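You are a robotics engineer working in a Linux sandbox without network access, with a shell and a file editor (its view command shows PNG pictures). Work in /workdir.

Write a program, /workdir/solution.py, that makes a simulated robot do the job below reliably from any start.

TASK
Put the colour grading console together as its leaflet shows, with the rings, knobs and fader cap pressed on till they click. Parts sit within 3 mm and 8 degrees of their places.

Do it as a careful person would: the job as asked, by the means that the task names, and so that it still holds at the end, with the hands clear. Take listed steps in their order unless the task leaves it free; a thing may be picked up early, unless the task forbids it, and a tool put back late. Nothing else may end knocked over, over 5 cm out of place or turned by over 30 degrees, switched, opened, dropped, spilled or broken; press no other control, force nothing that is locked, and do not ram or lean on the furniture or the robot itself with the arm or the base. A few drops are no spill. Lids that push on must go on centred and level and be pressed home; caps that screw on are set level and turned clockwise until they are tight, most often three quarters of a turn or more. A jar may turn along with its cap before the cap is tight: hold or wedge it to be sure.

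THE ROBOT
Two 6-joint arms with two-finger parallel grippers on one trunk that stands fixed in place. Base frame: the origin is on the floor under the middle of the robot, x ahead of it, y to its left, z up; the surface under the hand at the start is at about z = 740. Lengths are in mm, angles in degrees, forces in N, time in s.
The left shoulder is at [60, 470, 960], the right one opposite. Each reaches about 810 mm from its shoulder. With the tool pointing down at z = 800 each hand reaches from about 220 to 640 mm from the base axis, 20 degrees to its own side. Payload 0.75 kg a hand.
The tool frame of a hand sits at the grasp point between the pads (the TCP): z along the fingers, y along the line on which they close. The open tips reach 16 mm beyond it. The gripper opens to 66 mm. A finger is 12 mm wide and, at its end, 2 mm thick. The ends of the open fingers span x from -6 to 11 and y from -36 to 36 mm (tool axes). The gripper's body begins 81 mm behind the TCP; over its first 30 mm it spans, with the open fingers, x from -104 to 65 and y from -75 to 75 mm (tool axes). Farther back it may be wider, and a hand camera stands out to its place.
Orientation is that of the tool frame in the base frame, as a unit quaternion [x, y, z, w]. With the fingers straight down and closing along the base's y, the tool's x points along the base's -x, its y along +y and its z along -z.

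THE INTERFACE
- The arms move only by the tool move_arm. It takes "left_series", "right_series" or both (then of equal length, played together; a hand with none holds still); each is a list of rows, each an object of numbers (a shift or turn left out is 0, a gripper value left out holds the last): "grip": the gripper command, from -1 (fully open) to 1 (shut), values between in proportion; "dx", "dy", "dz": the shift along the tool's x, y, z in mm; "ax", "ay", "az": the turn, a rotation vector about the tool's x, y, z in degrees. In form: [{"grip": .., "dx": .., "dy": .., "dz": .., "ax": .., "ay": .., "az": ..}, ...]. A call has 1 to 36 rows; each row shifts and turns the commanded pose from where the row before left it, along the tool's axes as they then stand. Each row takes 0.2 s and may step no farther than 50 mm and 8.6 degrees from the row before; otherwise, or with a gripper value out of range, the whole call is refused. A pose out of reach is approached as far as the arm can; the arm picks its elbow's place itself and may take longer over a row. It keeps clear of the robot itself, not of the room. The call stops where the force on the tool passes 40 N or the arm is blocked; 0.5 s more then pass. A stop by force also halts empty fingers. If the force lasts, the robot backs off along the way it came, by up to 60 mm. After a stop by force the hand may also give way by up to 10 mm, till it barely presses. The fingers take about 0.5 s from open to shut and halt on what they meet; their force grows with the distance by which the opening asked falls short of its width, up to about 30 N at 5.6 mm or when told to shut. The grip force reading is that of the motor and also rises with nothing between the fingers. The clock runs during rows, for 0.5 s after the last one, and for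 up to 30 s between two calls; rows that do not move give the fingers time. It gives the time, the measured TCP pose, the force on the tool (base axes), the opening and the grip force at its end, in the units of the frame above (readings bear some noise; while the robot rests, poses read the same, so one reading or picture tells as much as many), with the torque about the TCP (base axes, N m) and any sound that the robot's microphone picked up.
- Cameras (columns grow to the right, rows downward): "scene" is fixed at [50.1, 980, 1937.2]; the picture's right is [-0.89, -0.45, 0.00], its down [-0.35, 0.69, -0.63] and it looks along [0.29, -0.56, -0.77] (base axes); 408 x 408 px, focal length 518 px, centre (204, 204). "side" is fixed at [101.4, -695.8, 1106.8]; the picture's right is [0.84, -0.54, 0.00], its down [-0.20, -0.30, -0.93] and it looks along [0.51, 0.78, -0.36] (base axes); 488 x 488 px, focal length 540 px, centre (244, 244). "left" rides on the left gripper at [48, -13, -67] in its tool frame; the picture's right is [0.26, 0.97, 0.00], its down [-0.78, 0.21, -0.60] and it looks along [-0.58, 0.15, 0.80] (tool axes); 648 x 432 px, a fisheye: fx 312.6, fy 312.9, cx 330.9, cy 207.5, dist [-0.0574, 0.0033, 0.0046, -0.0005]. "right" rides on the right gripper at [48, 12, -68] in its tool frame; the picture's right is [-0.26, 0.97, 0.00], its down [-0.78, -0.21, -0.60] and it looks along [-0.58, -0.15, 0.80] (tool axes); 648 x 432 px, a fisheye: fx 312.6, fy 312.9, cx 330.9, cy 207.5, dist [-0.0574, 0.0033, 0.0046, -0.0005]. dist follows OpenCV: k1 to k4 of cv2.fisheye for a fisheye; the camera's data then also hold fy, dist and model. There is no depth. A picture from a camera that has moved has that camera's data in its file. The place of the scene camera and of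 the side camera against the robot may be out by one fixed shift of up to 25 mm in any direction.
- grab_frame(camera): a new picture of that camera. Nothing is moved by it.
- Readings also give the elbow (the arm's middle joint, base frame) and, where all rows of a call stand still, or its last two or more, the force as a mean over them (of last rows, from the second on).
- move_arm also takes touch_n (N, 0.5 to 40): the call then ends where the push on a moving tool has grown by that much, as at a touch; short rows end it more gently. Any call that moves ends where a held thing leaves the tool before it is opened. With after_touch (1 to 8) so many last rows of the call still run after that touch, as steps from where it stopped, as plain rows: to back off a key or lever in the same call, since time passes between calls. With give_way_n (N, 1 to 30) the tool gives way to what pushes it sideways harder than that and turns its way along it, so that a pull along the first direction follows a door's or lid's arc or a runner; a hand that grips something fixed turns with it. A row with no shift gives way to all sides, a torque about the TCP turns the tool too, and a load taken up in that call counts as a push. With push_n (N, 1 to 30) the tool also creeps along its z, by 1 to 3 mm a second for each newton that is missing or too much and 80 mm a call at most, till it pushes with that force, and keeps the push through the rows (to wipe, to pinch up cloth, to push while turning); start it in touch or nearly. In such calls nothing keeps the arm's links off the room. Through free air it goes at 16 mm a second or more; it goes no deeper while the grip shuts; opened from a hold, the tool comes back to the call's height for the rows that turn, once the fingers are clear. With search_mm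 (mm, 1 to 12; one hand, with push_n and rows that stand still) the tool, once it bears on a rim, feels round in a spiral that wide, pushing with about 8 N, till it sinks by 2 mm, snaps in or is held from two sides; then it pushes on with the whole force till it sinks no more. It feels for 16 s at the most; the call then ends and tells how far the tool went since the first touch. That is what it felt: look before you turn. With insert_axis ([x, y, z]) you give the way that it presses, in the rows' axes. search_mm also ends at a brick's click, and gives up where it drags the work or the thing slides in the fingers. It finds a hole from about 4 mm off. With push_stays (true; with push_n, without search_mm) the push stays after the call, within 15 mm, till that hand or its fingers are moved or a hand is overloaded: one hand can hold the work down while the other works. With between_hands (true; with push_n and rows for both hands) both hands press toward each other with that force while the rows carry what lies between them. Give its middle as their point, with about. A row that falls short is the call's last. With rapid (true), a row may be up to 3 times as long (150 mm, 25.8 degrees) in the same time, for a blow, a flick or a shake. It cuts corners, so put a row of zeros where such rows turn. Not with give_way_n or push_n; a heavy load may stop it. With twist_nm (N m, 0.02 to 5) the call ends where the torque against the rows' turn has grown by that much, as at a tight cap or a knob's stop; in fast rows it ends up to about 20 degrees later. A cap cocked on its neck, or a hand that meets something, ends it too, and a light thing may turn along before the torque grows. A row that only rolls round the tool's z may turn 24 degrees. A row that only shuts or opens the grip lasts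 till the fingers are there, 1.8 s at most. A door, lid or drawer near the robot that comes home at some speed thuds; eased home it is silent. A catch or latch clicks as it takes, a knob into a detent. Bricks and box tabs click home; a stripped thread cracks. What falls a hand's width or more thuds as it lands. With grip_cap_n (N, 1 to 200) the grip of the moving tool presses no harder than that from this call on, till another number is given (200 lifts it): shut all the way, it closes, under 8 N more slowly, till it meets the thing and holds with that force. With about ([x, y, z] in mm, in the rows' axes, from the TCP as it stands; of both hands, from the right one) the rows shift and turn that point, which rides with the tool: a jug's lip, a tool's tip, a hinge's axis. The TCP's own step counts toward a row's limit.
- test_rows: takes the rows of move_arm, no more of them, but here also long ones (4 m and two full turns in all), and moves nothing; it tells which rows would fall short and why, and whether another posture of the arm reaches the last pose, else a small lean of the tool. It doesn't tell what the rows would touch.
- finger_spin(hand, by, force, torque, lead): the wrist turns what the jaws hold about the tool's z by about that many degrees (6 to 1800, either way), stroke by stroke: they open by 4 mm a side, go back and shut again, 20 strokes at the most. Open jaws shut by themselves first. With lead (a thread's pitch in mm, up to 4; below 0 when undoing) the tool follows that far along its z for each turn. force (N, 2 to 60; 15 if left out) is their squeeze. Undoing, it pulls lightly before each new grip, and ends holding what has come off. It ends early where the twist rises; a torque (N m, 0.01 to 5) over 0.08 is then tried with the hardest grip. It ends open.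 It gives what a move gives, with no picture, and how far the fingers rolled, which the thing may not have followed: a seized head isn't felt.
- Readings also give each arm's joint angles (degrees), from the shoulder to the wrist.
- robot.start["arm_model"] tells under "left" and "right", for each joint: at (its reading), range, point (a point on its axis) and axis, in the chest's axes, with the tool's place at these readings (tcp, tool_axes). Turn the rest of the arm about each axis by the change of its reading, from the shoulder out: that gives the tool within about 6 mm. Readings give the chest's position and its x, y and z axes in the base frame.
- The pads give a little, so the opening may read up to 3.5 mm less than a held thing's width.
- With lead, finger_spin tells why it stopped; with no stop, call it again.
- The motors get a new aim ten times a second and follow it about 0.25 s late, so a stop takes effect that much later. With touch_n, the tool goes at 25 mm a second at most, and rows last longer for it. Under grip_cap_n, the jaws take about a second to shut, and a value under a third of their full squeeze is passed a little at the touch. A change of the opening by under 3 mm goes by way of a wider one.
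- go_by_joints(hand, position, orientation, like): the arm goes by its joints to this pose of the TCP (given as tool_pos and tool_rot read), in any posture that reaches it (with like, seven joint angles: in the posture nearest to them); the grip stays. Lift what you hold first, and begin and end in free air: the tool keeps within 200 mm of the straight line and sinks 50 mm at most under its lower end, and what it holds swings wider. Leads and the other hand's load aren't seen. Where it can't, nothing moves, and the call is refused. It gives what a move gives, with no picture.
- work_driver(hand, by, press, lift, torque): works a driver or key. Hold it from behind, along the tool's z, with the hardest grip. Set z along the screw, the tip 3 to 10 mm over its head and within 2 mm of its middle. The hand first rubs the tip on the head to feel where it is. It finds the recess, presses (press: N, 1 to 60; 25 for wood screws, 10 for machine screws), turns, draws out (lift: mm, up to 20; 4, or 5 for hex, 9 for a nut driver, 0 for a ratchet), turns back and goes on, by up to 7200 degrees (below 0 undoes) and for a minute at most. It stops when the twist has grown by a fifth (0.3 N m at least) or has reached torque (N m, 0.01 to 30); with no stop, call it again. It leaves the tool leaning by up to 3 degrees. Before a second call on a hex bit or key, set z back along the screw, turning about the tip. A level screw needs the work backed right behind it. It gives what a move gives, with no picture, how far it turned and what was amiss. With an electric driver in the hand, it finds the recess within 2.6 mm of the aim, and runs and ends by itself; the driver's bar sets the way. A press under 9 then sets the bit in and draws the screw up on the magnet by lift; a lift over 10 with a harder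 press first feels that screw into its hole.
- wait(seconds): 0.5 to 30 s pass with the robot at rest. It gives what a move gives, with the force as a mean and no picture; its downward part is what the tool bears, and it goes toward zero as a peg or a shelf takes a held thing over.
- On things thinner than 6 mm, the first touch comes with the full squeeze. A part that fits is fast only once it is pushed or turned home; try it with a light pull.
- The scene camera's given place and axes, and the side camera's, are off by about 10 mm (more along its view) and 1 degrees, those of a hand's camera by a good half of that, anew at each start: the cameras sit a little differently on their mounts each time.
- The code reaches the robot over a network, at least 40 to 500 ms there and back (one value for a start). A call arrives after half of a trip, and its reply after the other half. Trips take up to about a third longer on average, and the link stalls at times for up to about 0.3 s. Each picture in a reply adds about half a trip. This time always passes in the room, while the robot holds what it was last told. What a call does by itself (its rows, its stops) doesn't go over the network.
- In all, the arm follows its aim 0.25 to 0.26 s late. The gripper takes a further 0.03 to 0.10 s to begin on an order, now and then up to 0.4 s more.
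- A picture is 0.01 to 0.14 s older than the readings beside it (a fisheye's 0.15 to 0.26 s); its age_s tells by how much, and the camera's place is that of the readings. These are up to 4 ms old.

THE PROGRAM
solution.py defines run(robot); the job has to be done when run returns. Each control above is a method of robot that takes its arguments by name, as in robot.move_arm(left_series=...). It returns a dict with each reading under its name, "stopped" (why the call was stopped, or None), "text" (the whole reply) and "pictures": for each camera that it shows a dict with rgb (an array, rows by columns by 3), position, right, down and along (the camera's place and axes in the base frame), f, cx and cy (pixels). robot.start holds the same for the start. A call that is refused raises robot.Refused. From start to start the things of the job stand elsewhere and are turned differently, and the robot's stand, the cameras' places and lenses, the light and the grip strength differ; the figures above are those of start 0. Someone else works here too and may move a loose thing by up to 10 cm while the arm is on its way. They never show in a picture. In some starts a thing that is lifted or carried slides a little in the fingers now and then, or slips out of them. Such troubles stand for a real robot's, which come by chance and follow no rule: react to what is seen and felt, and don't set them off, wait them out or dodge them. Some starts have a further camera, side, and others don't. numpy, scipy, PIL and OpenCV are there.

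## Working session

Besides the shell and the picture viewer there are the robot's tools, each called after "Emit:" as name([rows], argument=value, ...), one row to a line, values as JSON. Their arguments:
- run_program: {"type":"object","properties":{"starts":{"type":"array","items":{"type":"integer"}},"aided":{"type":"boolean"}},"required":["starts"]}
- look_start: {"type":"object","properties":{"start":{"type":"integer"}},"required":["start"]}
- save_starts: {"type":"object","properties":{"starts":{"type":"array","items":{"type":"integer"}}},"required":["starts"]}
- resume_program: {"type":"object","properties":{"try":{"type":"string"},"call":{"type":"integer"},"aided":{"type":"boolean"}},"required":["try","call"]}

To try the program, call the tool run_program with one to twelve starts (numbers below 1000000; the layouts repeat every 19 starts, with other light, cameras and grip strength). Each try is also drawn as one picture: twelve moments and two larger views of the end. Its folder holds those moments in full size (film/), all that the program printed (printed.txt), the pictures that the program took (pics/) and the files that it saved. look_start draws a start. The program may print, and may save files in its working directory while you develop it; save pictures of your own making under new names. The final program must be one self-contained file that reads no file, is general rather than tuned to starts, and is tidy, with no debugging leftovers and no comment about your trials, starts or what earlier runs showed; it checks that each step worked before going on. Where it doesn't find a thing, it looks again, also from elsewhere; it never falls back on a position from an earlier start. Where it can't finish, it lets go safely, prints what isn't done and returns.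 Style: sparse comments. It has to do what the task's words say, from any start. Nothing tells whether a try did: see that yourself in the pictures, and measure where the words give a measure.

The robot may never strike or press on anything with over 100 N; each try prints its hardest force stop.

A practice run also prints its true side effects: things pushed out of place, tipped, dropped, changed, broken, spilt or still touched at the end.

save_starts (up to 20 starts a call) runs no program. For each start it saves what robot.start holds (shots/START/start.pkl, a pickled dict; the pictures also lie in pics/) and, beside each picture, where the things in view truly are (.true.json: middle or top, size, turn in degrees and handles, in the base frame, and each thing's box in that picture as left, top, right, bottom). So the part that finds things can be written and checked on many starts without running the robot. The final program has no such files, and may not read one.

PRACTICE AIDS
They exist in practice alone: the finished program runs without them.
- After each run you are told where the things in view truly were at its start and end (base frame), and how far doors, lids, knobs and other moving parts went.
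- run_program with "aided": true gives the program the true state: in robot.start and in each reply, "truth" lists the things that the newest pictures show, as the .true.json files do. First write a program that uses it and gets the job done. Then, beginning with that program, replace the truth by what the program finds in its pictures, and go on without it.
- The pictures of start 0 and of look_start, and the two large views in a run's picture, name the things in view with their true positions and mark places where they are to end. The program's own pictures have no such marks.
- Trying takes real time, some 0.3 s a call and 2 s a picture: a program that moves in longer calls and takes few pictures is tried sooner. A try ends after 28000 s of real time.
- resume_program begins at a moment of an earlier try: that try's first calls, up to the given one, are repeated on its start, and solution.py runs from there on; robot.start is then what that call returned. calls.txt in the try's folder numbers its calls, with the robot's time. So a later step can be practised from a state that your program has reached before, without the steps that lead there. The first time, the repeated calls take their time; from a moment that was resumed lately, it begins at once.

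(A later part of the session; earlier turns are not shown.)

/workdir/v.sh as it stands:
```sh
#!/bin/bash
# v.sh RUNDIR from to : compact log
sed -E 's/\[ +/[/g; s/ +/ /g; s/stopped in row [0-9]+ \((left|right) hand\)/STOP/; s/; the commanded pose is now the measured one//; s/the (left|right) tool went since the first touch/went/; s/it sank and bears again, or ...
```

```bash
cd /workdir && cat c_part.py c_find.py c_cell.py
```

```text
# ---------------------------------------------------------------- the loose parts
# A part's frame has its origin in the middle of its underside; a ball's is at its centre.

class Shape:
    """A convex body given by its corners, with perhaps a round hole in its top."""

    def __init__(self, corners, hole=0.0, unseen=(5,)):
        self.corners, self.hole = corners, hole
        self.locks = 50.0 * np.isin(np.arange(6), unseen)   # turns that don't show are not fitted
        self.height = corners[:, 2].max()
        self.radius = np.linalg.norm(corners[:, :2], axis=1).max()
        self.middle = UP * (corners[:, 2].min() + self.height) / 2
        self.size = np.linalg.norm(corners - self.middle, axis=1).max()

    def nudged(self, pose, x):
        R = turn(x[3:])
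        return chain(pose, (self.middle + x[:3] - R @ self.middle, R))

    def silhouette(self, eye):
        rays, view = self.corners - eye, unit(self.middle - eye)
        across = np.linalg.svd(view[None])[2][1:]
        flat = rays @ across.T / (rays @ view)[:, None]
        return self.corners[cv2.convexHull(flat.astype(np.float32), returnPoints=False)[:, 0]]

    def edges(self, eye, n=72):
        """Points on the outline, their tangents and outward directions."""
        a = self.silhouette(eye)
        along = np.roll(a, -1, 0) - a
        ends = np.cumsum(np.linalg.norm(np.cross(along, unit(self.middle - eye)), axis=1))
        t = np.interp((np.arange(n) + 0.5) / n * ends[-1], np.r_[0, ends], np.arange(len(a) + 1))
        k = t.astype(int)
        points = a[k] + (t - k)[:, None] * along[k]
        found = [(points, unit(along[k]), unit(points - self.middle))]
        if self.hole:
            found.append((self.height * UP + self.hole * circle(n), np.cross(UP, circle(n)), -circle(n)))
        return [np.vstack(column) for column in zip(*found)]


class Sphere(Shape):
    def __init__(self, radius):
        super().__init__(radius * np.vstack([np.eye(3), -np.eye(3)]), unseen=(3, 4, 5))

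    def silhouette(self, eye):
        sine = self.radius / np.linalg.norm(eye)
        return self.radius * (sine * unit(eye) + np.sqrt(1 - sine ** 2) * circle(72)[:, :2] @ np.linalg.svd(eye[None])[2][1:])


def round_shape(radius, height, chamfer, hole=0.0):
    return Shape(np.vstack([r * circle(72) + z * UP for r, z in
                            ((radius, 0), (radius, height - chamfer), (radius - chamfer, height))]), hole)


def box_shape(x, y, height, chamfer):
    return Shape(np.array([(sx * (x - a), sy * (y - b), z) for sx in (-1, 1) for sy in (-1, 1) for a, b, z in
                           ((0, chamfer, 0), (chamfer, 0, 0), (0, chamfer, height - chamfer),
                            (chamfer, 0, height - chamfer), (chamfer, chamfer, height))], float), unseen=())


def fit_shape(picture, camera, shape, pose, stiffness, reaches):
    """Fits a part's pose to its edges. Gives the pose, the share of its visible edges found, and the share visible."""
    x = np.zeros(6)
    near = max(1.0, 0.45 * picture.focal[0] / np.linalg.norm(pose[0] - camera[0]))

    def seen_from(v):
        return chain(inverse(shape.nudged(pose, v)), camera)

    for reach in reaches:
        now = seen_from(x)
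        points, along, outward = shape.edges(now[0])
        at, normals = picture.normals(points, along, outward, now)
        seen = picture.shows(at)
        edge, good = find_edges(picture.rgb, at, normals, reach)
        good &= seen
        if good.sum() < 12:
            return pose, 0.0, seen.mean()
        x, miss, _ = robust_fit(lambda v: ((picture.pixels(points[good], seen_from(v)) - edge[good]) * normals[good]).sum(1),
                                x, stiffness + shape.locks, max(0.4, reach / 5), np.zeros(6))
    return chain(camera, inverse(seen_from(x))), (abs(miss) < near).sum() / seen.sum(), seen.mean()


class Kind:
    """What a part looks like and how it is held. `tint` is log red/green and log green/blue."""

    def __init__(self, shape, tint, width, pinch, seated, meets):
        self.shape, self.tint, self.width = shape, tint, width
        self.pinch = pinch      # height in the part's frame at which the pads cross its axis
        self.seated = seated    # its height over the face when it is home
        self.meets = meets      # and where it first touches


TABLE_TINT = vec(-0.12, 0.06)
BALL = Kind(Sphere(20), vec(0.9, 0), 40, 2, 11, 14)
RING = Kind(round_shape(28.55, 18, 2.1, 19.2), None, 57, 11.5, 0, 8)
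KNOBS = {colour: Kind(round_shape(11, 19, 1.2), tint, 22, 11.5, 1.5, POST_HEIGHT) for colour, tint in
         (("red", vec(0.85, 0.06)), ("green", vec(-0.46, 0.33)), ("blue", vec(-0.38, -0.4)))}
CAP = Kind(box_shape(17, 8, 19, 1), vec(0.03, 0.6), 16, 11.5, 1.5, POST_HEIGHT)


def likeness(picture, kind):
    """An image that is 1 where it has the part's colour and 0 on the table. The fingers serve as grey."""
    if kind.tint is None:
        return None
    log = np.log(cv2.GaussianBlur(picture.rgb, (0, 0), 0.7) + 8)
    tint = log[..., :2] - log[..., 1:]
    grey = picture.fingers & (picture.rgb.min(2) > 40) & (picture.rgb.max(2) < 235)
    own, seen = kind.tint - TABLE_TINT, tint - TABLE_TINT - (np.median(tint[grey][::7], axis=0) if grey.any() else 0)
    return ((seen @ own - 0.6 * abs(seen @ vec(own[1], -own[0]))) / (own @ own)).astype(np.float32)


def outline_mask(picture, camera, shape, pose, margin=0):
    eye = chain(inverse(pose), camera)
    mask = np.zeros(picture.lens.shape, np.uint8)
    corners = picture.pixels(shape.edges(eye[0])[0], eye)
    cv2.fillConvexPoly(mask, cv2.convexHull((16 * corners).round().astype(np.int32)), 1, shift=4)
    return cv2.dilate(mask, disc(margin)) > 0


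def likely_spots(picture, camera, kind, z, guide):
    """Where such a part may stand at height z, best first."""
    cell, shape = 1.5, kind.shape
    xs, ys = (np.arange(-360, 360, cell) + c for c in camera[0][:2])
    height = z + (shape.height if kind is RING else shape.middle[2])
    x, y = np.meshgrid(xs, ys, indexing="ij")
    at = picture.pixels(np.stack([x, y, np.full_like(x, height)], -1), camera)
    seen = picture.shows(at) & (np.hypot(x - camera[0][0], y - camera[0][1]) < 1.7 * (camera[0][2] - height))
    if kind is RING:
        view = cv2.GaussianBlur(np.log(sample(picture.rgb, at) + 30), (0, 0), 0.8)
        slope = cv2.Sobel(view, -1, 0, 1, scale=1 / 8) + 1j * cv2.Sobel(view, -1, 1, 0, scale=1 / 8)
        edge = (slope ** 2).mean(2)
        edge = edge / (abs(edge) + 0.03 ** 2) * seen
        k = np.arange(-22, 23) * cell
        k = k[:, None] + 1j * k + 1e-6
        rims = sum(np.exp(-0.5 * ((abs(k) - r) / 1.2) ** 2) / r for r in (shape.hole, shape.radius - 1))
        rims = rims * (k / abs(k)) ** 2 / rims.sum()
        score, least = cv2.filter2D(edge.real, -1, rims.real) + cv2.filter2D(edge.imag, -1, rims.imag), 0.12
    else:
        score, least = cv2.GaussianBlur(np.clip(sample(guide, at), 0, 1) * seen, (0, 0), kind.width / 4 / cell), 0.2
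    score = score.astype(np.float32)
    i, j = np.nonzero((score >= cv2.dilate(score, np.ones((15, 15)))) & (score > least))
    return [vec(xs[i[k]], ys[j[k]], z) for k in np.argsort(-score[i, j])[:12]]


def blobs_around(picture, guide, pixel, size, scale):
    """Outlines of the patch of colour at a pixel, by several thresholds. `size` is its radius, `scale` pixels per mm."""
    v, u = np.ogrid[:guide.shape[0], :guide.shape[1]]
    away = np.hypot(u - pixel[0], v - pixel[1]) / size
    core, around = (away < 0.6) & picture.free, (away > 1.4) & (away < 2.2) & picture.free
    if core.sum() < 10 or around.sum() < 30:
        return
    low, high = np.percentile(guide[around], 60), np.percentile(guide[core], 75)
    for level in (max(low, -0.1) + np.clip(0.4 * (high - low), 0.15, 0.3), low + 0.08, (low + 2 * high) / 3):
        mask = ((guide > level) & picture.free & (away < 2.2)).astype(np.uint8)
        mask = cv2.morphologyEx(mask, cv2.MORPH_CLOSE, disc(int(1.5 + 0.7 * scale)))
        labels = cv2.connectedComponents(cv2.morphologyEx(mask, cv2.MORPH_OPEN, disc(int(1.5 + 1.5 * scale))))[1]
        counts = np.bincount(labels[core], minlength=2)[1:]
        if counts.max() > 0.3 * core.sum():
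            mask &= cv2.dilate((labels == 1 + counts.argmax()).astype(np.uint8), disc(2))
            yield max(cv2.findContours(mask, cv2.RETR_EXTERNAL, cv2.CHAIN_APPROX_NONE)[0], key=len)[:, 0].astype(float)


def fit_blob(picture, camera, shape, pose, outline, stiffness):
    """Fits a part's pose to how far a patch reaches in each direction.

    Gives the pose, the misfit in mm and the share of directions that nothing hides.
    """
    ways = circle(32)[:, :2]
    ends = outline[(outline @ ways.T).argmax(0)]
    clear = picture.shows(ends, cv2.erode(picture.free.astype(np.uint8), disc(3)) > 0)
    scale = picture.focal[0] / np.linalg.norm(pose[0] - camera[0])

    def miss(x):
        eye = chain(inverse(shape.nudged(pose, x)), camera)
        over = (picture.pixels(shape.silhouette(eye[0]), eye) @ ways.T).max(0) - (ends * ways).sum(1)
        return np.where(clear, over, np.minimum(over, 0))

    x = np.zeros(6)
    for _ in range(4):
        x, left, _ = robust_fit(miss, x, stiffness + shape.locks, 1.5 * scale, np.zeros(6))
    left = left - clear * np.clip(left.sum() / max(clear.sum(), 1), -1, 1)
    return shape.nudged(pose, x), np.sqrt((left ** 2).sum() / max(clear.sum(), 1)) / scale, clear.mean()


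Sighting = namedtuple("Sighting", "pose misfit visible")
STANDING = vec(0.02, 0.02, 1, 30, 30, 0.01)


def examine(picture, camera, kind, starts, guide, stiffness=STANDING):
    """The best fit of a part from these starting poses."""
    shape = kind.shape
    middle = chain(starts[0], (shape.middle, np.eye(3)))[0]
    scale = picture.focal[0] / np.linalg.norm(middle - camera[0])
    best = Sighting(starts[0], 9.0, 0.0)
    if guide is not None:
        for outline in blobs_around(picture, guide, picture.pixels(middle, camera), shape.size * scale, scale):
            fits = [Sighting(*fit_blob(picture, camera, shape, start, outline, stiffness)) for start in starts]
            best = min([best] + fits, key=lambda fit: fit.misfit)
            if best.misfit < 1:
                return best
    if kind is RING or kind is CAP and best.visible:
        pose, share, visible = fit_shape(picture, camera, shape, best.pose, stiffness, (2 * scale + 2, 3, 2, 2))
        best = min(best, Sighting(pose, (2.6 if kind is RING else 4) * (1 - share), visible), key=lambda fit: fit.misfit)
    return best


def find_parts(picture, camera, kind, z, allowed):
    """Sightings of all parts of a kind that stand at height z."""
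    guide = likeness(picture, kind)
    found = []
    for spot in filter(allowed, likely_spots(picture, camera, kind, z, guide)):
        seen = examine(picture, camera, kind, [flat_pose(*spot, yaw) for yaw in range(0, 180, 45 if kind is CAP else 180)], guide)
        if seen.misfit < 1.3 and seen.visible > 0.6 and all(distance(seen.pose, other.pose) > 15 for other in found):
            found.append(seen)
    return found


def ring_shade(picture, camera, pose):
    """Black, grey or white, by how bright the ring is against what it stands on."""
    def colour(points):
        at = picture.pixels(points, camera)
        return np.percentile(sample(picture.rgb, at[None])[0][picture.shows(at, picture.lens)], 55, axis=0) + 1

    top, ground = colour(pose[0] + 23 * circle(48) + 18 * UP), colour(pose[0] + 58 * circle(48))
    inside = outline_mask(picture, camera, RING.shape, pose) & picture.free
    shadow = np.percentile(picture.rgb[inside][:, 0], 10) + 1
    lightness = np.log(top.mean() / ground.mean()) + 0.3 * (np.log(shadow / ground[0]) + 1)
    if top.min() > 248:
        lightness += 0.25 if ground[0] < 240 else 0.15
    return "black" if lightness < -0.35 else "grey" if lightness < 0.17 else "white"


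# ---------------------------------------------------------------- what is where

class Part:
    def __init__(self, name, kind, seat, shade=None):
        self.name, self.kind, self.seat, self.shade = name, kind, seat, shade
        self.pose = None     # where it was last seen loose
        self.sits = None     # the seat that it is in, if any
        self.phantoms = []   # spots where a close look didn't bear out a distant one

    def home(self):
        return self.sits is self.seat


class Bench:
    """The arms' knowledge of the console and the parts."""
    MIDDLE = vec(490, -30, 0)

    def __init__(self, robot):
        self.cal = calibration_for(robot.start)
        self.arms = [Arm(robot, side, self.cal) for side in ("right", "left")]
        self.console = None
        self.parts = [Part(f"{place} trackball", BALL, SOCKETS[k]) for place, k in (("right", 2), ("middle", 1), ("left", 0))]
        self.parts += [Part(f"{shade} ring", RING, seat, shade) for shade, seat in zip(("black", "grey", "white"), SOCKETS)]
        self.parts += [Part(f"{colour} knob", KNOBS[colour], seat) for colour, seat in SHAFTS.items()]
        self.parts += [Part("fader cap", CAP, FADER)]

    def use(self, arm):
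        for other in self.arms:
            if other is not arm:
                other.park()
        return arm

    def table(self):
        return self.cal.height - FACE_HEIGHT

    def on_console(self, point):
        return chain(self.console, (point, np.eye(3)))

    def over_console(self, point, margin=0.0):
        return bool((abs((point - self.console[0]) @ self.console[1])[:2] < vec(*CASE) + margin).all())

    def where(self, part):
        return part.pose if part.sits is None else self.on_console(part.sits + part.kind.seated * UP)

    def hides(self, points, eye):
        """Which points of the face the seated parts hide."""
        hidden = np.zeros(len(points), bool)
        for part in self.parts:
            if part.sits is not None:
                for z in np.linspace(0, part.kind.seated + part.kind.shape.height, 4):
                    ray = points + (eye - points) * z / eye[2]
                    hidden |= np.linalg.norm((ray - part.sits)[:, :2], axis=1) < part.kind.shape.radius + 1.5
        return hidden

    def fit_console(self, arm, picture):
        camera = arm.camera(picture)
        fit = seek_console(picture, camera, self.console, self.hides)
        place = chain(camera, inverse(fit.camera))
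        if fit.sound() and place[1][2, 2] > 0.985 and abs(place[0][2] - self.cal.height) < 40:
            return fit

    def sight_console(self, arm, picture, near):
        """Sets the console's pose so that it is exact at a point of its face. Tells whether it was seen."""
        fit = self.fit_console(arm, picture)
        if fit:
            place = chain(arm.camera(picture), inverse(fit.camera))
            R = turn(yaw_of(place[1]) * UP)
            self.console = place[0] + (place[1] - R) @ near, R
        return bool(fit)

    def lookouts(self):
        """Places from which the hands' cameras cover the table."""
        for tilt, swing, z in ((33, 0, 960), (20, 45, 930)):
            for x, y in ((470, 190), (620, 190), (400, 20), (330, 250)):
                for arm in self.arms:
                    yield arm, arm.pulled_in(arm.pose((x, y * arm.sign - 60 * (arm.sign < 0), z), tilt, swing))

    def calibrate(self, arm):
        def view(x, y, z, tilt, swing):
            middle = self.console[0] if self.console else self.MIDDLE
            arm.travel(arm.pulled_in(arm.pose((middle[0] + x, middle[1] + y * arm.sign, z), tilt, swing)), opening=66)
            pictures.append(arm.look())
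            return pictures[-1]

        def learn(picture):
            fit = self.fit_console(arm, arm.mask(picture))
            if fit:
                self.cal.add_view(arm.side, picture.q, fit)
                self.console = self.cal.console()
            return bool(fit)

        pictures = []
        self.use(arm)
        for spot in ((0, 60, 940, -10, 150), (20, 0, 900, 0, 80), (0, 0, 930, 25, 0)):
            view(*spot)
        mount, info, _ = fit_fingers([(picture, picture.opening) for picture in pictures], self.cal.mounts[arm.side])
        self.cal.add_fingers(arm.side, mount, info)
        views = sum(learn(picture) for picture in pictures[::-1])
        for x, y in ((-120, 120), (100, 150), (-150, -80), (100, -80)):
            if not views:
                views += learn(view(x, y, 980, 30, 0))
        for k, spot in enumerate(((-20, 60, 870, 0, 30), (0, -30, 865, 35, 0), (-50, 20, 865, 15, -5),
                                  (-30, 0, 900, 30, 30), (-60, 60, 880, 10, 60), (0, 40, 950, 35, 0))):
            if k < 3 or views < 5:
                views += learn(view(*spot))
        if views < 3:
            raise Trouble(f"the {arm.side} camera doesn't find the console")
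        for picture in pictures:
            self.spot_parts(arm, arm.mask(picture), [part for part in self.parts if part.pose is None])

    def sightings(self, arm, picture, part):
        """Loose things in a picture that look like this part."""
        camera, kind = arm.camera(picture), part.kind

        def plausible(point):
            return not self.over_console(point) and all(np.linalg.norm(point[:2] - p) > 25 for p in part.phantoms) and min(
                np.linalg.norm((point - other.linkage.shoulder)[:2]) for other in self.arms) < 745

        found = find_parts(picture, camera, kind, self.table() + 25 * (kind is BALL), plausible)
        return [seen for seen in found if kind is not RING or ring_shade(picture, camera, seen.pose) == part.shade]

    def spot_parts(self, arm, picture, parts):
        for part in parts:
            twins = [other.pose for other in self.parts if other.kind is BALL is part.kind and other is not part and other.pose]
            found = [seen for seen in self.sightings(arm, picture, part)
                     if seen.visible > 0.75 and all(distance(seen.pose, pose) > 32 for pose in twins)]
            if found:
                part.pose = min(found, key=lambda seen: seen.misfit).pose

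    def search(self, part):
        """Looks over the table till a part is found."""
        for arm, pose in sorted(self.lookouts(), key=lambda spot: (spot[0].side == "left") == (part.kind is RING)):
            self.use(arm).travel(pose, opening=66)
            picture = arm.look()
            self.sight_console(arm, picture, np.zeros(3))
            self.spot_parts(arm, picture, [other for other in self.parts if self.where(other) is None])
            if part.pose:
                return
        raise Stuck("it is nowhere to be seen")
```

```bash
cd /workdir && cat c_plan.py c_work.py dev.py e8.py
```

```text
# ---------------------------------------------------------------- choosing how to hold a part

Hold = namedtuple("Hold", "cost tilt heading width")
Route = namedtuple("Route", "cost arm pick place")


def opening_for(width):
    return min(width + 18, 66)


def grasp_pose(kind, pose, hold):
    """The tool's pose that holds an upright part."""
    R = tool_frame(hold.heading, -hold.tilt)
    beyond = (7 - 3 * np.sin(np.radians(hold.tilt))) / np.cos(np.radians(hold.tilt))
    return pose[0] + kind.pinch * UP + R @ (vec(0, 0, beyond) - PAD), R


def hand_points(opening):
    """Points on the fingers' outsides and on the gripper's body."""
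    finger = [(8, 3, 17), (-2, 3, 16), (10, 8, 4), (-7, 4, 2), (13, 13, -9), (-13, 5, -14), (18, 25, -35), (-24, 7, -45),
              (36, 32, -52)]
    body = [(x, y, z) for x, z, half in ((-104, -106, 30), (-116, -128, 30), (-38, -88, 75), (62, -60, 25))
            for y in np.linspace(-half, half, 5)]
    return np.vstack([on_finger(finger, side, opening) for side in (-1, 1)]), np.array(body)


class Planner:
    TILTS = range(8, 51, 3)

    def __init__(self, bench, part):
        self.bench, self.part, self.kind = bench, part, part.kind
        things = [(bench.where(other), other.kind.shape) for other in bench.parts if other is not part]
        self.posts = np.array([(*pose[0][:2], shape.radius, pose[0][2] + shape.height) for pose, shape in things if pose] + [
            (*bench.on_console(seat)[0][:2], 5, bench.console[0][2] + POST_HEIGHT) for seat in (*SHAFTS.values(), FADER)
            if seat is not part.seat])

    def room(self, tool, opening, floor):
        """The least gap between the hand and the things around it."""
        fingers, body = (tool[0] + points @ tool[1].T for points in hand_points(opening))
        points, console = np.vstack([fingers, body]), self.bench.console
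        beside = np.linalg.norm(points[:, None, :2] - self.posts[:, :2], axis=2) - self.posts[:, 2]
        gaps = [np.maximum(beside, points[:, 2:] - self.posts[:, 3]).min(), body[:, 2].min() - floor]
        if floor < console[0][2] - 10:
            local = (points - console[0]) @ console[1]
            gaps.append(np.maximum((abs(local[:, :2]) - CASE).max(1), local[:, 2]).min())
        return min(gaps)

    def hold(self, arm, pose, tilt, width):
        """The best heading for holding the part at a pose with this tilt, or None."""
        bearing = arm.linkage.bearing(pose[0])
        if self.kind is CAP:
            rolls = wrap(yaw_of(pose[1]) + 90 * (width > 20) + vec(0, 180) - bearing)
        else:
            rolls = np.outer((1, -1), (166, 150, 135, 120, 100, 75, 45, 15)).ravel()
        floor = self.bench.console[0][2] if self.bench.over_console(pose[0]) else self.bench.table()
        holds = []
        for roll in rolls:
            hold = Hold(0, tilt, bearing + roll, width)
            tool = grasp_pose(self.kind, pose, hold)
            stretch = arm.linkage.stretch(tool)
            if abs(roll) < 170 and stretch < 592:
                room = self.room(tool, opening_for(width), floor)
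                cost = 0.03 * abs(166 * arm.sign - roll) + 0.6 * max(stretch - 572, 0) + 3 * max(10 - room, 0)
                if room > 1:
                    holds.append(hold._replace(cost=cost))
        for hold in sorted(holds):
            q = arm.linkage.joints(grasp_pose(self.kind, pose, hold))
            if ((q > arm.linkage.range[:, 0] + 4) & (q < arm.linkage.range[:, 1] - 4)).all():
                return hold

    def direct(self, arm, start, goal):
        """The best way for one arm to take the part from start to goal."""
        best = Route(np.inf, arm, None, None)
        for tilt in self.TILTS:
            steep = 0.4 * tilt + max(tilt - (40 if self.kind is BALL else 28), 0)
            for width in (16, 34) if self.kind is CAP else (self.kind.width,):
                pick = steep < best.cost and self.hold(arm, start, tilt, width)
                place = pick and self.hold(arm, goal, tilt, width)
                if place:
                    cost = steep + pick.cost + place.cost + 6 * (width != self.kind.width)
                    best = min(best, Route(cost, arm, pick, place), key=lambda route: route.cost)
        return best

    def stopovers(self):
        """Seats or poses at which one hand can leave the part for the other."""
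        bench = self.bench
        if self.kind is BALL:
            return [(seat, bench.on_console(seat + BALL.seated * UP)) for seat in SOCKETS
                    if seat is not self.part.seat and all(other.sits is not seat for other in bench.parts)]
        spots = [vec(x, y, bench.table()) for x in (340, 300, 260) for y in (0, 50, -50)]
        spots = [spot for spot in spots if not bench.over_console(spot, 70)
                 and (np.linalg.norm(self.posts[:, :2] - spot[:2], axis=1) - self.posts[:, 2]).min() > 55]
        return [(None, flat_pose(*spot, yaw)) for spot in spots[:2] for yaw in range(0, 180, 30 if self.kind is CAP else 180)]

    def next_leg(self):
        """The route to take now, with the seat or else the pose where it ends."""
        bench, part = self.bench, self.part
        start, goal = bench.where(part), bench.on_console(part.seat + part.kind.seated * UP)
        legs = [(route.cost, route, part.seat, goal) for route in (self.direct(arm, start, goal) for arm in bench.arms)]
        if min(leg[0] for leg in legs) > 22:
            for seat, stop in self.stopovers():
                if distance(stop, start) > 40:
                    first, second = (min((self.direct(arm, a, b) for arm in bench.arms), key=lambda route: route.cost)
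                                     for a, b in ((start, stop), (stop, goal)))
                    legs.append((first.cost + second.cost + 6, first, seat, stop))
        cost, *leg = min(legs, key=lambda leg: leg[0])
        if cost == np.inf:
            raise Trouble("neither hand can reach it")
        return leg


# ---------------------------------------------------------------- picking and placing

IN_HAND = vec(0.5, 0.5, 2, 3, 3, 3)


class Assembler(Bench):

    def relocate(self, arm, picture, part):
        """Updates where a part is from a picture taken over it. Gives how far it was off, or None if it isn't seen."""
        expected = self.where(part)
        if part.sits is not None:
            self.sight_console(arm, picture, part.sits)
            return distance(expected, self.where(part))
        found = sorted(self.sightings(arm, picture, part), key=lambda seen: distance(seen.pose, expected))
        if found:
            part.pose = found[0].pose
            for other in self.parts:
                if other is not part and other.pose and distance(other.pose, part.pose) < 20:
                    other.pose = None
            turned = abs(wrap(2 * (yaw_of(part.pose[1]) - yaw_of(expected[1])))) / 2 * (part.kind is CAP)
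            return distance(part.pose, expected) + 0.7 * turned

    def approach(self, part):
        """Brings a hand over a part, following it if it has been moved. Gives the leg to go."""
        for _ in range(5):
            if self.where(part) is None:
                self.search(part)
            route, seat, stop = Planner(self, part).next_leg()
            arm, before = self.use(route.arm), self.where(part)
            point, R = grasp_pose(part.kind, before, route.pick)
            for height in (50, 130):
                arm.travel((point + height * UP, R), opening=opening_for(route.pick.width))
                off = self.relocate(arm, arm.look(), part)
                if off is not None:
                    break
            if off is None:
                part.phantoms.append(before[0][:2])
                part.pose = None
            elif off < 14 and height == 50:
                turned = wrap(2 * (yaw_of(self.where(part)[1]) - yaw_of(before[1]))) / 2 * (part.kind is CAP)
                return route._replace(pick=route.pick._replace(heading=route.pick.heading + turned)), seat, stop
        raise Trouble("it isn't where it seemed to be")

    def pick(self, part, arm, hold):
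        kind = part.kind
        pose = self.where(part)
        point, R = grasp_pose(kind, pose, hold)
        arm.line((point + 28 * UP, R))
        arm.sink(point, (18, 8, 3, 0))
        picture = arm.look()
        seen = examine(picture, arm.camera(picture), kind, [pose], likeness(picture, kind))
        off = chain(inverse(arm.tool()), grasp_pose(kind, seen.pose, hold))[0]
        if seen.misfit > 1.5 or (abs(off) > (4.5, (arm.opening - hold.width) / 2, 4.5)).any():
            raise Trouble("the fingers missed it")
        arm.grip(0)
        if abs(arm.opening - hold.width + 1) > 3:
            raise Trouble("it isn't gripped squarely")
        heading = hold.heading + 90 * (hold.width != kind.width)
        arm.held = chain(inverse(arm.tool()), (seen.pose[0], turn(heading * UP)))
        arm.held[0][1] -= chain(arm.held, (kind.pinch * UP, np.eye(3)))[0][1]
        self.origin = part.sits, seen.pose, hold
        arm.part, arm.width, part.pose, part.sits = part, arm.opening, None, None
        arm.rise(35)
        self.check_hold(arm, arm.look())

    def check_hold(self, arm, picture):
        """Measures how the part sits in the fingers, and masks it in the picture."""
        if abs(arm.opening - arm.width) > 4:
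            raise Trouble("it slipped out of the fingers")
        shape, mount = arm.part.kind.shape, arm.mount()
        arm.held, share, _ = fit_shape(picture, mount, shape, arm.held, IN_HAND, (5, 3, 2, 2))
        picture.free = picture.free & ~outline_mask(picture, mount, shape, arm.held, 5)

    def tool_over(self, arm, goal, hold):
        """The tool's pose that has the held part upright at a goal."""
        if arm.part.kind is BALL:
            R = tool_frame(hold.heading, -hold.tilt)
            return goal[0] - R @ arm.held[0], R
        yaw = hold.heading + 90 * (hold.width != arm.part.kind.width)
        if arm.part.kind is CAP:
            yaw += wrap(2 * (yaw_of(goal[1]) - yaw)) / 2
        return chain((goal[0], turn(yaw * UP)), inverse(arm.held))

    def let_go(self, arm, width):
        arm.grip(opening_for(width) - 8 * (arm.part.kind is BALL))
        arm.part = None
        arm.relax()
        arm.rise(40)

    def set_down(self, arm, goal, hold):
        part = arm.part
        point, R = self.tool_over(arm, goal, hold)
        arm.travel((point + 40 * UP, R))
        self.check_hold(arm, arm.look())
        point, R = self.tool_over(arm, goal, hold)
        arm.line((point + 20 * UP, R))
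        arm.sink(point, (10, 3, 0))
        arm.press(2)
        part.pose = goal
        self.let_go(arm, hold.width)

    def line_up(self, arm, seat, hold):
        """Brings the held part to just over its seat, going by the pictures on the way."""
        kind = arm.part.kind

        def goal():
            return self.tool_over(arm, self.on_console(seat + kind.meets * UP), hold)

        for _ in range(6):
            hold = Planner(self, arm.part).hold(arm, self.on_console(seat + kind.seated * UP), hold.tilt, hold.width)
            if hold is None:
                raise Trouble("its seat is out of this hand's reach")
            point, R = goal()
            arm.travel((point + 38 * UP, R))
            picture = arm.look()
            self.check_hold(arm, picture)
            if not self.sight_console(arm, picture, seat):
                arm.rise(90)
                picture = arm.look()
                self.check_hold(arm, picture)
                self.sight_console(arm, picture, seat)
                continue
            if distance(goal(), (point, R)) > 14:
                continue
            point, R = goal()
            arm.line((point + 22 * UP, R))
            arm.sink(point, (13, 7, 3))
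            picture = arm.look()
            self.check_hold(arm, picture)
            if self.sight_console(arm, picture, seat) and distance(goal(), arm.tool()) < 5:
                if distance(goal(), arm.tool()) > 1.5:
                    arm.sink(goal()[0], (2.5,))
                if distance(goal(), arm.tool()) < 2.5:
                    return hold
            arm.rise(25)
        raise Trouble("it can't be lined up with its seat")

    def seat_error(self, arm, seat):
        return chain(arm.tool(), arm.held)[0] - self.on_console(seat + arm.part.kind.seated * UP)[0]

    def put_in(self, arm, seat, hold):
        part, kind = arm.part, arm.part.kind
        for _ in range(3):
            hold = self.line_up(arm, seat, hold)
            arm.clicked = False
            if kind is BALL:
                arm.shift((1.5 - self.seat_error(arm, seat)[2]) * UP)
                break
            arm.seek(14, 5)
            off = self.seat_error(arm, seat)
            if arm.clicked or np.linalg.norm(off[:2]) < 3 and off[2] < 0.45 * kind.meets:
                break
            arm.relax()
            arm.rise(30)
        else:
            raise Trouble("it doesn't go on")
        part.sits = seat
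        self.let_go(arm, hold.width)
        picture = arm.look()
        if self.sight_console(arm, picture, seat) and not self.is_seated(arm, picture, part) and not arm.clicked:
            part.sits = None
            raise Trouble("it didn't stay in its seat")
        if kind is not BALL:
            self.press_home(arm, part)

    def press_home(self, arm, part):
        """Presses on a seated part with the fingertips till it clicks."""
        for newtons in (14, 22, 30):
            if arm.clicked:
                return
            arm.grip(45 if part.kind is RING else 6)
            R = arm.tool()[1]
            lowest = min((TIP_BACK, TIP_FRONT), key=lambda tip: R[2] @ tip) * (1, 0, 1)
            point = self.where(part)[0] + part.kind.shape.height * UP - R @ lowest
            arm.line((point + 18 * UP, R))
            arm.sink(point, (9, 4, 1))
            arm.press(newtons)
            arm.rise(30)
            self.sight_console(arm, arm.look(), part.sits)
        if not arm.clicked:
            print(f"{part.name}: pressed hard, but no click was heard")

    def is_seated(self, arm, picture, part):
        pose, camera, guide = self.where(part), arm.camera(picture), likeness(picture, part.kind)
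        if part.kind in KNOBS.values():
            post = np.vstack([pose[0] + 2.5 * circle(8) + z * UP for z in (2, 6, 10)])
            return np.percentile(sample(guide, picture.pixels(post, camera)[None]), 30) > 0.3
        seen = examine(picture, camera, part.kind, [pose], guide)
        return seen.misfit < 2 and distance(seen.pose, pose) < 3

    def recover(self, arm):
        """Gets a hand empty and clear after a step has failed."""
        if arm.part and abs(arm.opening - arm.width) > 4:
            arm.part = None
        if arm.part:
            seat, pose, hold = self.origin
            arm.rise(20)
            if seat is None:
                self.set_down(arm, pose, hold)
            else:
                self.put_in(arm, seat, hold)
        if not arm.parked:
            arm.grip(66 if arm.tool()[0][2] > CRUISE - 30 else min(arm.opening + 12, 66))
            arm.rise(max(CRUISE - 30 - arm.tool()[0][2], 1))

    def install(self, part):
        troubles = []
        while not part.home():
            try:
                route, seat, stop = self.approach(part)
                self.pick(part, route.arm, route.pick)
                if seat is None:
                    self.set_down(route.arm, stop, route.place)
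                else:
                    self.put_in(route.arm, seat, route.place)
            except Trouble as trouble:
                troubles.append(trouble)
                print(f"{part.name}: {trouble}")
                for arm in self.arms:
                    self.recover(arm)
                if len(troubles) > 4:
                    raise Stuck(trouble)

    def assemble(self):
        for arm in self.arms:
            self.calibrate(arm)
        for part in self.parts:
            self.install(part)
        for arm in self.arms:
            arm.park()


# ---- development helpers
import sys,pickle,time,traceback
sys.stdout=open('out.txt','w',buffering=1)
np.set_printoptions(suppress=True,linewidth=200,precision=1,legacy='1.25')
LOG=[];STACK=[];LAST={};CELL=[]
def hook(cls,name):
    old=getattr(cls,name) if cls else globals()[name]
    def deco(f):
        new=lambda *a,**k:f(old,*a,**k)
        if cls: setattr(cls,name,new)
        else: globals()[name]=new
    return deco
def say(*a): print('%5.0f'%LAST.get('time',0),*a)
@hook(Arm,'note')
def _(old,self,reply):
    old(self,reply);LAST.update(time=reply['time'],reply=reply)
    x=[l for l in reply['text'].split('\n') if l.startswith(('heard','the ','stopped'))]
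    if x: say('   ',self.side[0],' | '.join(x)[:230],'op',self.opening,'at',self.tool()[0],'F',vec(*reply[self.side+'_ft_force']))
class Spy:
    def __init__(s,r): s.r=r;s.n=0
    def __getattr__(s,k):
        v=getattr(s.r,k)
        if not callable(v) or k=='Refused': return v
        def f(**kw):
            s.n+=1;LAST['n']=s.n;o=v(**kw)
            if k=='grab_frame':
                LAST['truth']=o.get('truth')
                if 'heard' in o['text']: say('grab',o['text'][:200])
            return o
        return f
@hook(Arm,'look')
def _(old,self):
    p=old(self);c=CELL[0]
    LOG.append(dict(side=self.side,q=p.q,opening=p.opening,tag='/'.join(STACK),rgb=p.rgb.astype(np.uint8),intr=(p.focal,p.centre,p.dist),camera=self.camera(p),mount=self.mount(),console=c.console,truth=LAST.get('truth'),time=LAST['time'],call=LAST['n'],held0=self.held if self.part else None,part=self.part and self.part.name,sits={x.name:x.sits for x in c.parts if x.sits is not None},poses={x.name:x.pose for x in c.parts},table=c.table()))
    p.n=len(LOG)-1;return p
for nm in ('calibrate','search','approach','pick','set_down','line_up','put_in','press_home','recover','install'):
    def mk(nm):
        @hook(Assembler,nm)
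        def _(old,self,*a,**k):
            if nm in('install','search'): say('==',nm,a[0].name,'call',LAST['n'])
            STACK.append(a[0].name[:7] if nm=='install' else nm)
            try: return old(self,*a,**k)
            finally: STACK.pop()
    mk(nm)
@hook(Planner,'next_leg')
def _(old,self):
    t=time.process_time();r,seat,stop=leg=old(self);say('leg',r.arm.side,'cost %.0f tilt %d w %d'%(r.cost,r.pick.tilt,r.pick.width),'head %.0f %.0f'%(r.pick.heading,r.place.heading),self.bench.where(self.part)[0],'->',stop[0],'relay' if seat is not self.part.seat else '','%.1fs'%(time.process_time()-t));return leg
@hook(Assembler,'relocate')
def _(old,self,arm,p,part):
    r=old(self,arm,p,part);say('#%d reloc'%p.n,r and round(r,1));return r
@hook(None,'examine')
def _(old,p,cam,kind,starts,*a):
    r=old(p,cam,kind,starts,*a)
    if STACK[-1]=='put_in': say('exam',gap(starts[0],r.pose)[:3],'mis %.2f'%r[1])
    if STACK[-1]=='pick': LOG[p.n]['seen']=r.pose;say('#%d bottom'%p.n,gap(starts[0],r.pose),'mis %.2f vis %.2f'%r[1:],'tool',chain(inverse(chain(cam,inverse(LOG[p.n]['mount']))),chain(r.pose,(kind.pinch*UP,np.eye(3))))[0])
    return r
@hook(None,'fit_shape')
def _(old,*a):
    r=old(*a);LAST['fit']=r;return r
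@hook(Assembler,'check_hold')
def _(old,self,arm,p):
    h=arm.held;old(self,arm,p);LOG[p.n]['held']=arm.held;say('#%d held'%p.n,gap(h,arm.held),'share %.2f'%LAST['fit'][1],'op',arm.opening)
@hook(Bench,'fit_console')
def _(old,self,arm,p):
    LAST['con']=f=old(self,arm,p);return f
@hook(Bench,'sight_console')
def _(old,self,arm,p,near):
    c=self.on_console(near);r=old(self,arm,p,near);f=LAST['con'];LOG[p.n]['console1']=self.console
    say('#%d con'%p.n,r and '%s hits %d %.2f'%(gap(c,self.on_console(near))[[0,1,2,5]],f.hits,f.share),'part off',chain(arm.tool(),arm.held)[0]-self.on_console(near)[0] if arm.part else '');return r
@hook(Assembler,'seat_error')
def _(old,self,arm,seat):
    r=old(self,arm,seat);say('seat error',r,arm.clicked);return r
@hook(Assembler,'is_seated')
def _(old,self,arm,p,part):
    r=old(self,arm,p,part);say('#%d seated'%p.n,r);return r
@hook(Arm,'seek')
def _(old,self,*a):
    say('seek',a,'call',LAST['n']);return old(self,*a)
def save(cell,robot):
    pickle.dump(dict(log=LOG,cal=cell.cal.__dict__|dict(linkages=None),model=robot.start.get('arm_model'),truth=robot.start.get('truth')),open('log.pkl','wb'))
@hook(Arm,'press')
def _(old,self,n):
    a=self.tool()[0];old(self,n);say('press',n,self.tool()[0]-a,self.clicked)
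@hook(None,'ring_shade')
def _(old,p,cam,pose):
    r=old(p,cam,pose);LOG[p.n].setdefault('rings',[]).append((r,pose));return r
def run(robot):
    cell=Assembler(Spy(robot));CELL.append(cell)
    try: cell.assemble();say('DONE')
    except Exception: say('FAILED',traceback.format_exc()[-600:])
    finally: save(cell,robot);say('cpu',time.process_time(),'pics',len(LOG),'calls',LAST['n'])
```

```bash
cd /workdir; ls runs | tr '\n' ' '; grep -l pop runs/013*/out.txt; grep -h -E 'pop|^ *[0-9]+ press |no click|leaves|slipped' runs/013*/out.txt | cut -c1-200 | head -30
```

```text
002_start0 003_start0 003_start1 003_start5 004_start0 005_start0 006_start1 007_start1 008_start1 009_start0 010_start5 011_start1 011_start12 011_start15 011_start2 011_start22 011_start29 011_start37 011_start7 012_start0 012_start15 013_start1 013_start10 013_start11 013_start13 013_start14 013_start15 013_start2 013_start3 013_start4 013_start6 013_start8 013_start9   441 press 14 [ 0.1 -0.1 -1. ] True
  473 press 2 [-0.5 -1.1  1.3] True
  569 press 2 [ 0.5  0.3 -0.5] True
  536 press 2 [ 1.2 -0.3  0.3] True
  411 press 2 [ 0.1 -1.1  0.1] True
  521 press 2 [ 1.4  1.4 -1. ] True
  622 press 2 [1.4 1.1 0.2] True
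  717 press 2 [ 0.8  1.  -0.2] True
  818 press 2 [0.4 1.1 0.4] True
  911 press 2 [ 0.4  0.1 -2.3] True
  286 press 14 [-0.1 -0.  -1.7] False
  296 press 22 [-0.3 -0.3 -2.1] False
  307 press 30 [ 0.  -0.  -2.6] False
grey ring: pressed hard, but no click was heard
  350 press 14 [ 0.2  0.1 -3.3] True
  391 press 2 [ 0.5 -0.3 -0.1] True
  516 press 2 [-0.9  1.7 -3.8] True
```

```bash
cd /workdir && ./v.sh 013_start2 540 700 | head -70
```

```text
 541 #95 held [0.2 0.9 0.2 0.0 -0.0 0.0 ] share 0.32 op 20.3
 544 #96 held [-0.3 -0.7 -0.2 -0.0 0.0 -0.0 ] share 0.54 op 20.3
 544 #96 con [-0.2 0.2 0.3 -0.0 ] hits 60 0.98 part off [-0.8 -2.3 52.5]
 550 #97 held [-0.0 0.0 0.1 -0.0 -0.0 -0.0 ] share 0.51 op 20.3
 550 #97 con False part off [1.4 -0.5 16.9]
 560 #98 held [-0.1 -0.1 0.1 -0.0 -0.0 -0.0 ] share 0.51 op 20.3
 560 #98 con False part off [3.1 -0.8 59.3]
 569 #99 held [-0.0 -0.0 0.1 -0.0 -0.0 -0.0 ] share 0.55 op 20.3
 569 #99 con [0.1 1.1 -0.3 0.2] hits 76 0.86 part off [1.4 -5.0 142.5]
 572 #100 held [-0.1 -0.1 0.1 -0.0 -0.0 -0.0 ] share 0.65 op 20.3
 572 #100 con False part off [-1.6 3.0 54.5]
 579 #101 held [-0.0 -0.0 0.5 -0.0 -0.0 -0.0 ] share 0.85 op 20.3
 579 #101 con [0.3 -0.5 -0.1 0.0 ] hits 76 0.88 part off [-5.8 1.7 140.2]
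 582 #102 held [-0.3 -0.0 0.2 -0.0 -0.0 -0.0 ] share 0.79 op 20.3
 582 #102 con False part off [-2.6 -1.9 53.0 ]
 589 #103 held [-0.1 -0.0 0.4 -0.0 -0.0 -0.0 ] share 0.79 op 20.3
 589 #103 con [-0.3 -0.0 0.6 -0.1] hits 82 0.91 part off [-1.7 -3.3 141.6]
 591 #104 held [-0.2 -0.0 0.3 -0.0 -0.0 -0.0 ] share 0.88 op 20.3
 591 #104 con False part off [-1.4 -0.5 48.9]
 600 #105 held [-0.1 -0.0 0.1 -0.0 -0.0 0.0 ] share 0.82 op 20.3
 600 #105 con [-0.1 -0.1 0.2 -0.1] hits 79 0.87 part off [-1.6 -1.8 134.0 ]
 602 #106 held [-0.1 -0.0 0.2 -0.0 -0.0 -0.0 ] share 0.85 op 20.3
 602 #106 con False part off [0.9 1.2 56.0 ]
 611 #107 held [-0.0 0.0 0.1 -0.0 -0.0 0.0 ] share 0.94 op 20.3
 611 #107 con [-0.2 0.1 -0.3 0.1] hits 71 0.83 part off [-3.0 -2.1 147.5]
green knob: it can't be lined up with its seat
 616 #108 held [-0.1 0.0 0.2 -0.0 -0.0 -0.0 ] share 0.91 op 20.3
 622 press 2 [1.4 1.1 0.2] True
 627 leg right cost 29 tilt 35 w 22 head -107 -125 [343.4 -1.2 742.8] -> [592.9 -11.5 773.7] 0.5s
 630 #109 reloc 0.3
 636 #110 bottom [0.4 -0.6 0.6 -0.0 -0.0 6.8] mis 0.17 vis 1.00 tool [3.1 0.8 9.5]
 640 #111 held [0.2 -0.2 0.4 -0.0 -0.0 0.0 ] share 0.57 op 20.6
 644 #112 held [-0.4 -0.0 -0.1 -0.0 -0.0 0.0 ] share 0.46 op 20.6
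 644 #112 con False part off [-1.1 -3.7 42.5]
 652 #113 held [-0.1 0.2 0.1 0.0 -0.0 0.0 ] share 0.43 op 20.6
 652 #113 con [0.3 0.0 0.0 -0.0 ] hits 90 0.90 part off [-1.8 -4.9 126.8]
 655 #114 held [-0.0 -0.2 0.1 -0.0 -0.0 0.0 ] share 0.46 op 20.6
 655 #114 con False part off [-2.8 3.2 55.0 ]
 664 #115 held [0.1 -0.1 0.2 -0.0 0.0 0.0 ] share 0.54 op 20.6
 664 #115 con [-0.2 0.0 -0.1 0.0 ] hits 71 0.85 part off [-4.7 1.6 144.7]
 667 #116 held [-0.2 0.1 0.0 -0.0 -0.0 0.0 ] share 0.49 op 20.6
 667 #116 con False part off [0.6 -1.2 50.9]
 676 #117 held [-0.3 0.4 0.0 -0.0 -0.0 -0.0 ] share 0.50 op 20.6
 676 #117 con [-0.1 -0.1 0.1 0.1] hits 83 0.86 part off [-1.5 -6.0 136.0 ]
 679 #118 held [-0.1 -0.1 0.1 -0.0 -0.0 -0.0 ] share 0.53 op 20.6
 679 #118 con False part off [-2.0 0.6 53.6]
 686 #119 held [0.2 -0.3 0.5 -0.0 -0.0 -0.0 ] share 0.69 op 20.6
 686 #119 con [0.3 -0.3 0.2 -0.1] hits 72 0.84 part off [-3.0 1.3 143.0 ]
 689 #120 held [-0.3 0.1 0.1 -0.0 -0.0 -0.0 ] share 0.67 op 20.6
 689 #120 con False part off [-0.5 -0.1 53.2]
 696 #121 held [0.0 -0.0 0.3 -0.0 -0.0 0.0 ] share 0.62 op 20.6
 696 #121 con [0.2 0.2 -0.3 0.0 ] hits 82 0.89 part off [-5.2 -3.4 139.6]
 699 #122 held [-0.2 0.0 0.2 -0.0 -0.0 -0.0 ] share 0.69 op 20.6
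 699 #122 con False part off [1.1 3.3 52.1]
```

```bash
cd /workdir && cat t_core.py t_l.py tools.py; grep -l "no click" runs/013*/out.txt; grep -l "press 14" runs/013*/out.txt
```

```text
exec(''.join(open('/workdir/'+f).read() for f in open('/workdir/parts.txt').read().split()))
from tools import runlog,load,sheet,logsheet
import pickle,time
np.set_printoptions(suppress=True,linewidth=170,precision=2,legacy='1.25')
def pic(e):
    f,c,d=e['intr'];p=Picture(dict(rgb=e['rgb'],f=f[0],fy=f[1],cx=c[0],cy=c[1],dist=d,position=[0,0,0],right=[1,0,0],down=[0,1,0],along=[0,0,1]))
    p.side,p.q,p.opening=e['side'],e['q'],e['opening'];p.fingers=p.lens&finger_mask(p,e['mount'],e['opening'],4);p.free=p.lens&~p.fingers;return p
def logcal(L):
    C=Calibration({h:Linkage(L['model'][h],vec(0,0,960)) for h in('left','right')},None);k=C.linkages;C.__dict__.update(L['cal']);C.linkages=k;return C
def draw(P,cam,shape,pose,size=260,pad=25):
    c=chain(inverse(pose),cam);u=P.pixels(shape.edges(c[0])[0],c);m=(u.min(0)+u.max(0))/2;r=np.ptp(u,axis=0).max()/2+pad;s=size/2/r
    im=cv2.warpAffine(P.rgb.astype(np.uint8),np.array([[s,0,size/2-s*m[0]],[0,s,size/2-s*m[1]]]),(size,size),flags=cv2.INTER_CUBIC)
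    for a,k in zip((u-m)*s+size/2,P.shows(u)): cv2.circle(im,tuple(a.round().astype(int).tolist()),1,(255,0,255) if k else (0,255,255),-1)
    return im
from t_core import *
import glob
def entries(pat):
    for d in sorted(glob.glob('runs/'+pat)):
        try: L=pickle.load(open(d+'/log.pkl','rb'))
        except FileNotFoundError: continue
        for i,e in enumerate(L['log']): yield d[5:].replace('_start','/'),i,e
def true_things(e):
    c=[t for t in e['truth'] or [] if 'case' in t['name']]
    return {t['name']:t for t in e['truth'] or []}
import pickle, json, numpy as np, cv2
from PIL import Image
def load(s): return pickle.load(open(f'/workdir/shots/{s}/start.pkl','rb'))
def truth(s):
    import glob
    out={}
    for f in glob.glob(f'/workdir/shots/{s}/pics/*.true.json'):
        for t in json.load(open(f))['things']:
            out[(t['name'],tuple(t['centre']))]=t
    return list(out.values())
def sheet(ims, cols, path, scale=1):
    h=max(i.shape[0] for i in ims); w=max(i.shape[1] for i in ims)
    rows=(len(ims)+cols-1)//cols
    S=np.zeros((rows*h,cols*w,3),np.uint8)
    for k,i in enumerate(ims):
        S[k//cols*h:k//cols*h+i.shape[0],k%cols*w:k%cols*w+i.shape[1]]=i
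    if scale!=1: S=cv2.resize(S,None,fx=scale,fy=scale,interpolation=cv2.INTER_CUBIC if scale>1 else cv2.INTER_AREA)
    Image.fromarray(S).save(path)
from scipy.spatial.transform import Rotation as Rot
from scipy.optimize import least_squares
np.set_printoptions(suppress=True,linewidth=170,precision=2)
K=(312.6,312.9,330.9,207.5); D=np.array([-0.0574,0.0033,0.0046,-0.0005])
def proj(P):
    r=np.hypot(P[...,0],P[...,1])+1e-12; t=np.arctan2(r,P[...,2]); t2=t*t
    s=t*(1+t2*(D[0]+t2*(D[1]+t2*(D[2]+t2*D[3]))))/r
    return np.stack([K[0]*s*P[...,0]+K[2],K[1]*s*P[...,1]+K[3]],-1)
def ray(uv):
    uv=np.asarray(uv,float);x=(uv[...,0]-K[2])/K[0];y=(uv[...,1]-K[3])/K[1];d=np.hypot(x,y)+1e-12;t=d.copy()
    for _ in range(12):
        t2=t*t;t=d/(1+t2*(D[0]+t2*(D[1]+t2*(D[2]+t2*D[3]))))
    return np.stack([np.sin(t)*x/d,np.sin(t)*y/d,np.cos(t)],-1)
def campose(c):
    R=np.stack([c['right'],c['down'],c['along']],1);u,_,v=np.linalg.svd(R);return np.array(c['position'],float),u@v
def runlog(n): 
    import glob
    return pickle.load(open(glob.glob('/workdir/runs/%s*/log.pkl'%n)[0],'rb'))
def conframe(t):
    t=[x for x in t if 'console' in x['name']][0]
    return np.array([t['centre'][0],t['centre'][1],740.]),Rot.from_euler('z',t['yaw'],degrees=True).as_matrix()
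def ortho(rgb,p,R,z,x0=-165,x1=165,y0=-100,y1=100,s=3):
    X,Y=np.meshgrid(np.arange(x0,x1,1/s),np.arange(y1,y0,-1/s))
    uv=proj((np.stack([X,Y,np.full_like(X,z)],-1)-p)@R).astype(np.float32)
    return cv2.remap(rgb,uv[...,0],uv[...,1],cv2.INTER_CUBIC)
def logsheet(run,idx,cols=3,scale=.7,crop=None,gamma=.7,path='tmp/a.png'):
    L=runlog(run)['log'];ims=[]
    for i in idx:
        im=(255*(L[i]['rgb']/255)**gamma).astype(np.uint8)
        if crop: im=im[crop[0]:crop[1],crop[2]:crop[3]].copy()
        cv2.putText(im,'%d %s'%(i,L[i]['tag']),(5,14),0,.45,(255,0,255),1);ims.append(im)
    sheet(ims,cols,path,scale)
runs/013_start8/out.txt
runs/013_start11/out.txt
runs/013_start8/out.txt
runs/013_start9/out.txt
```

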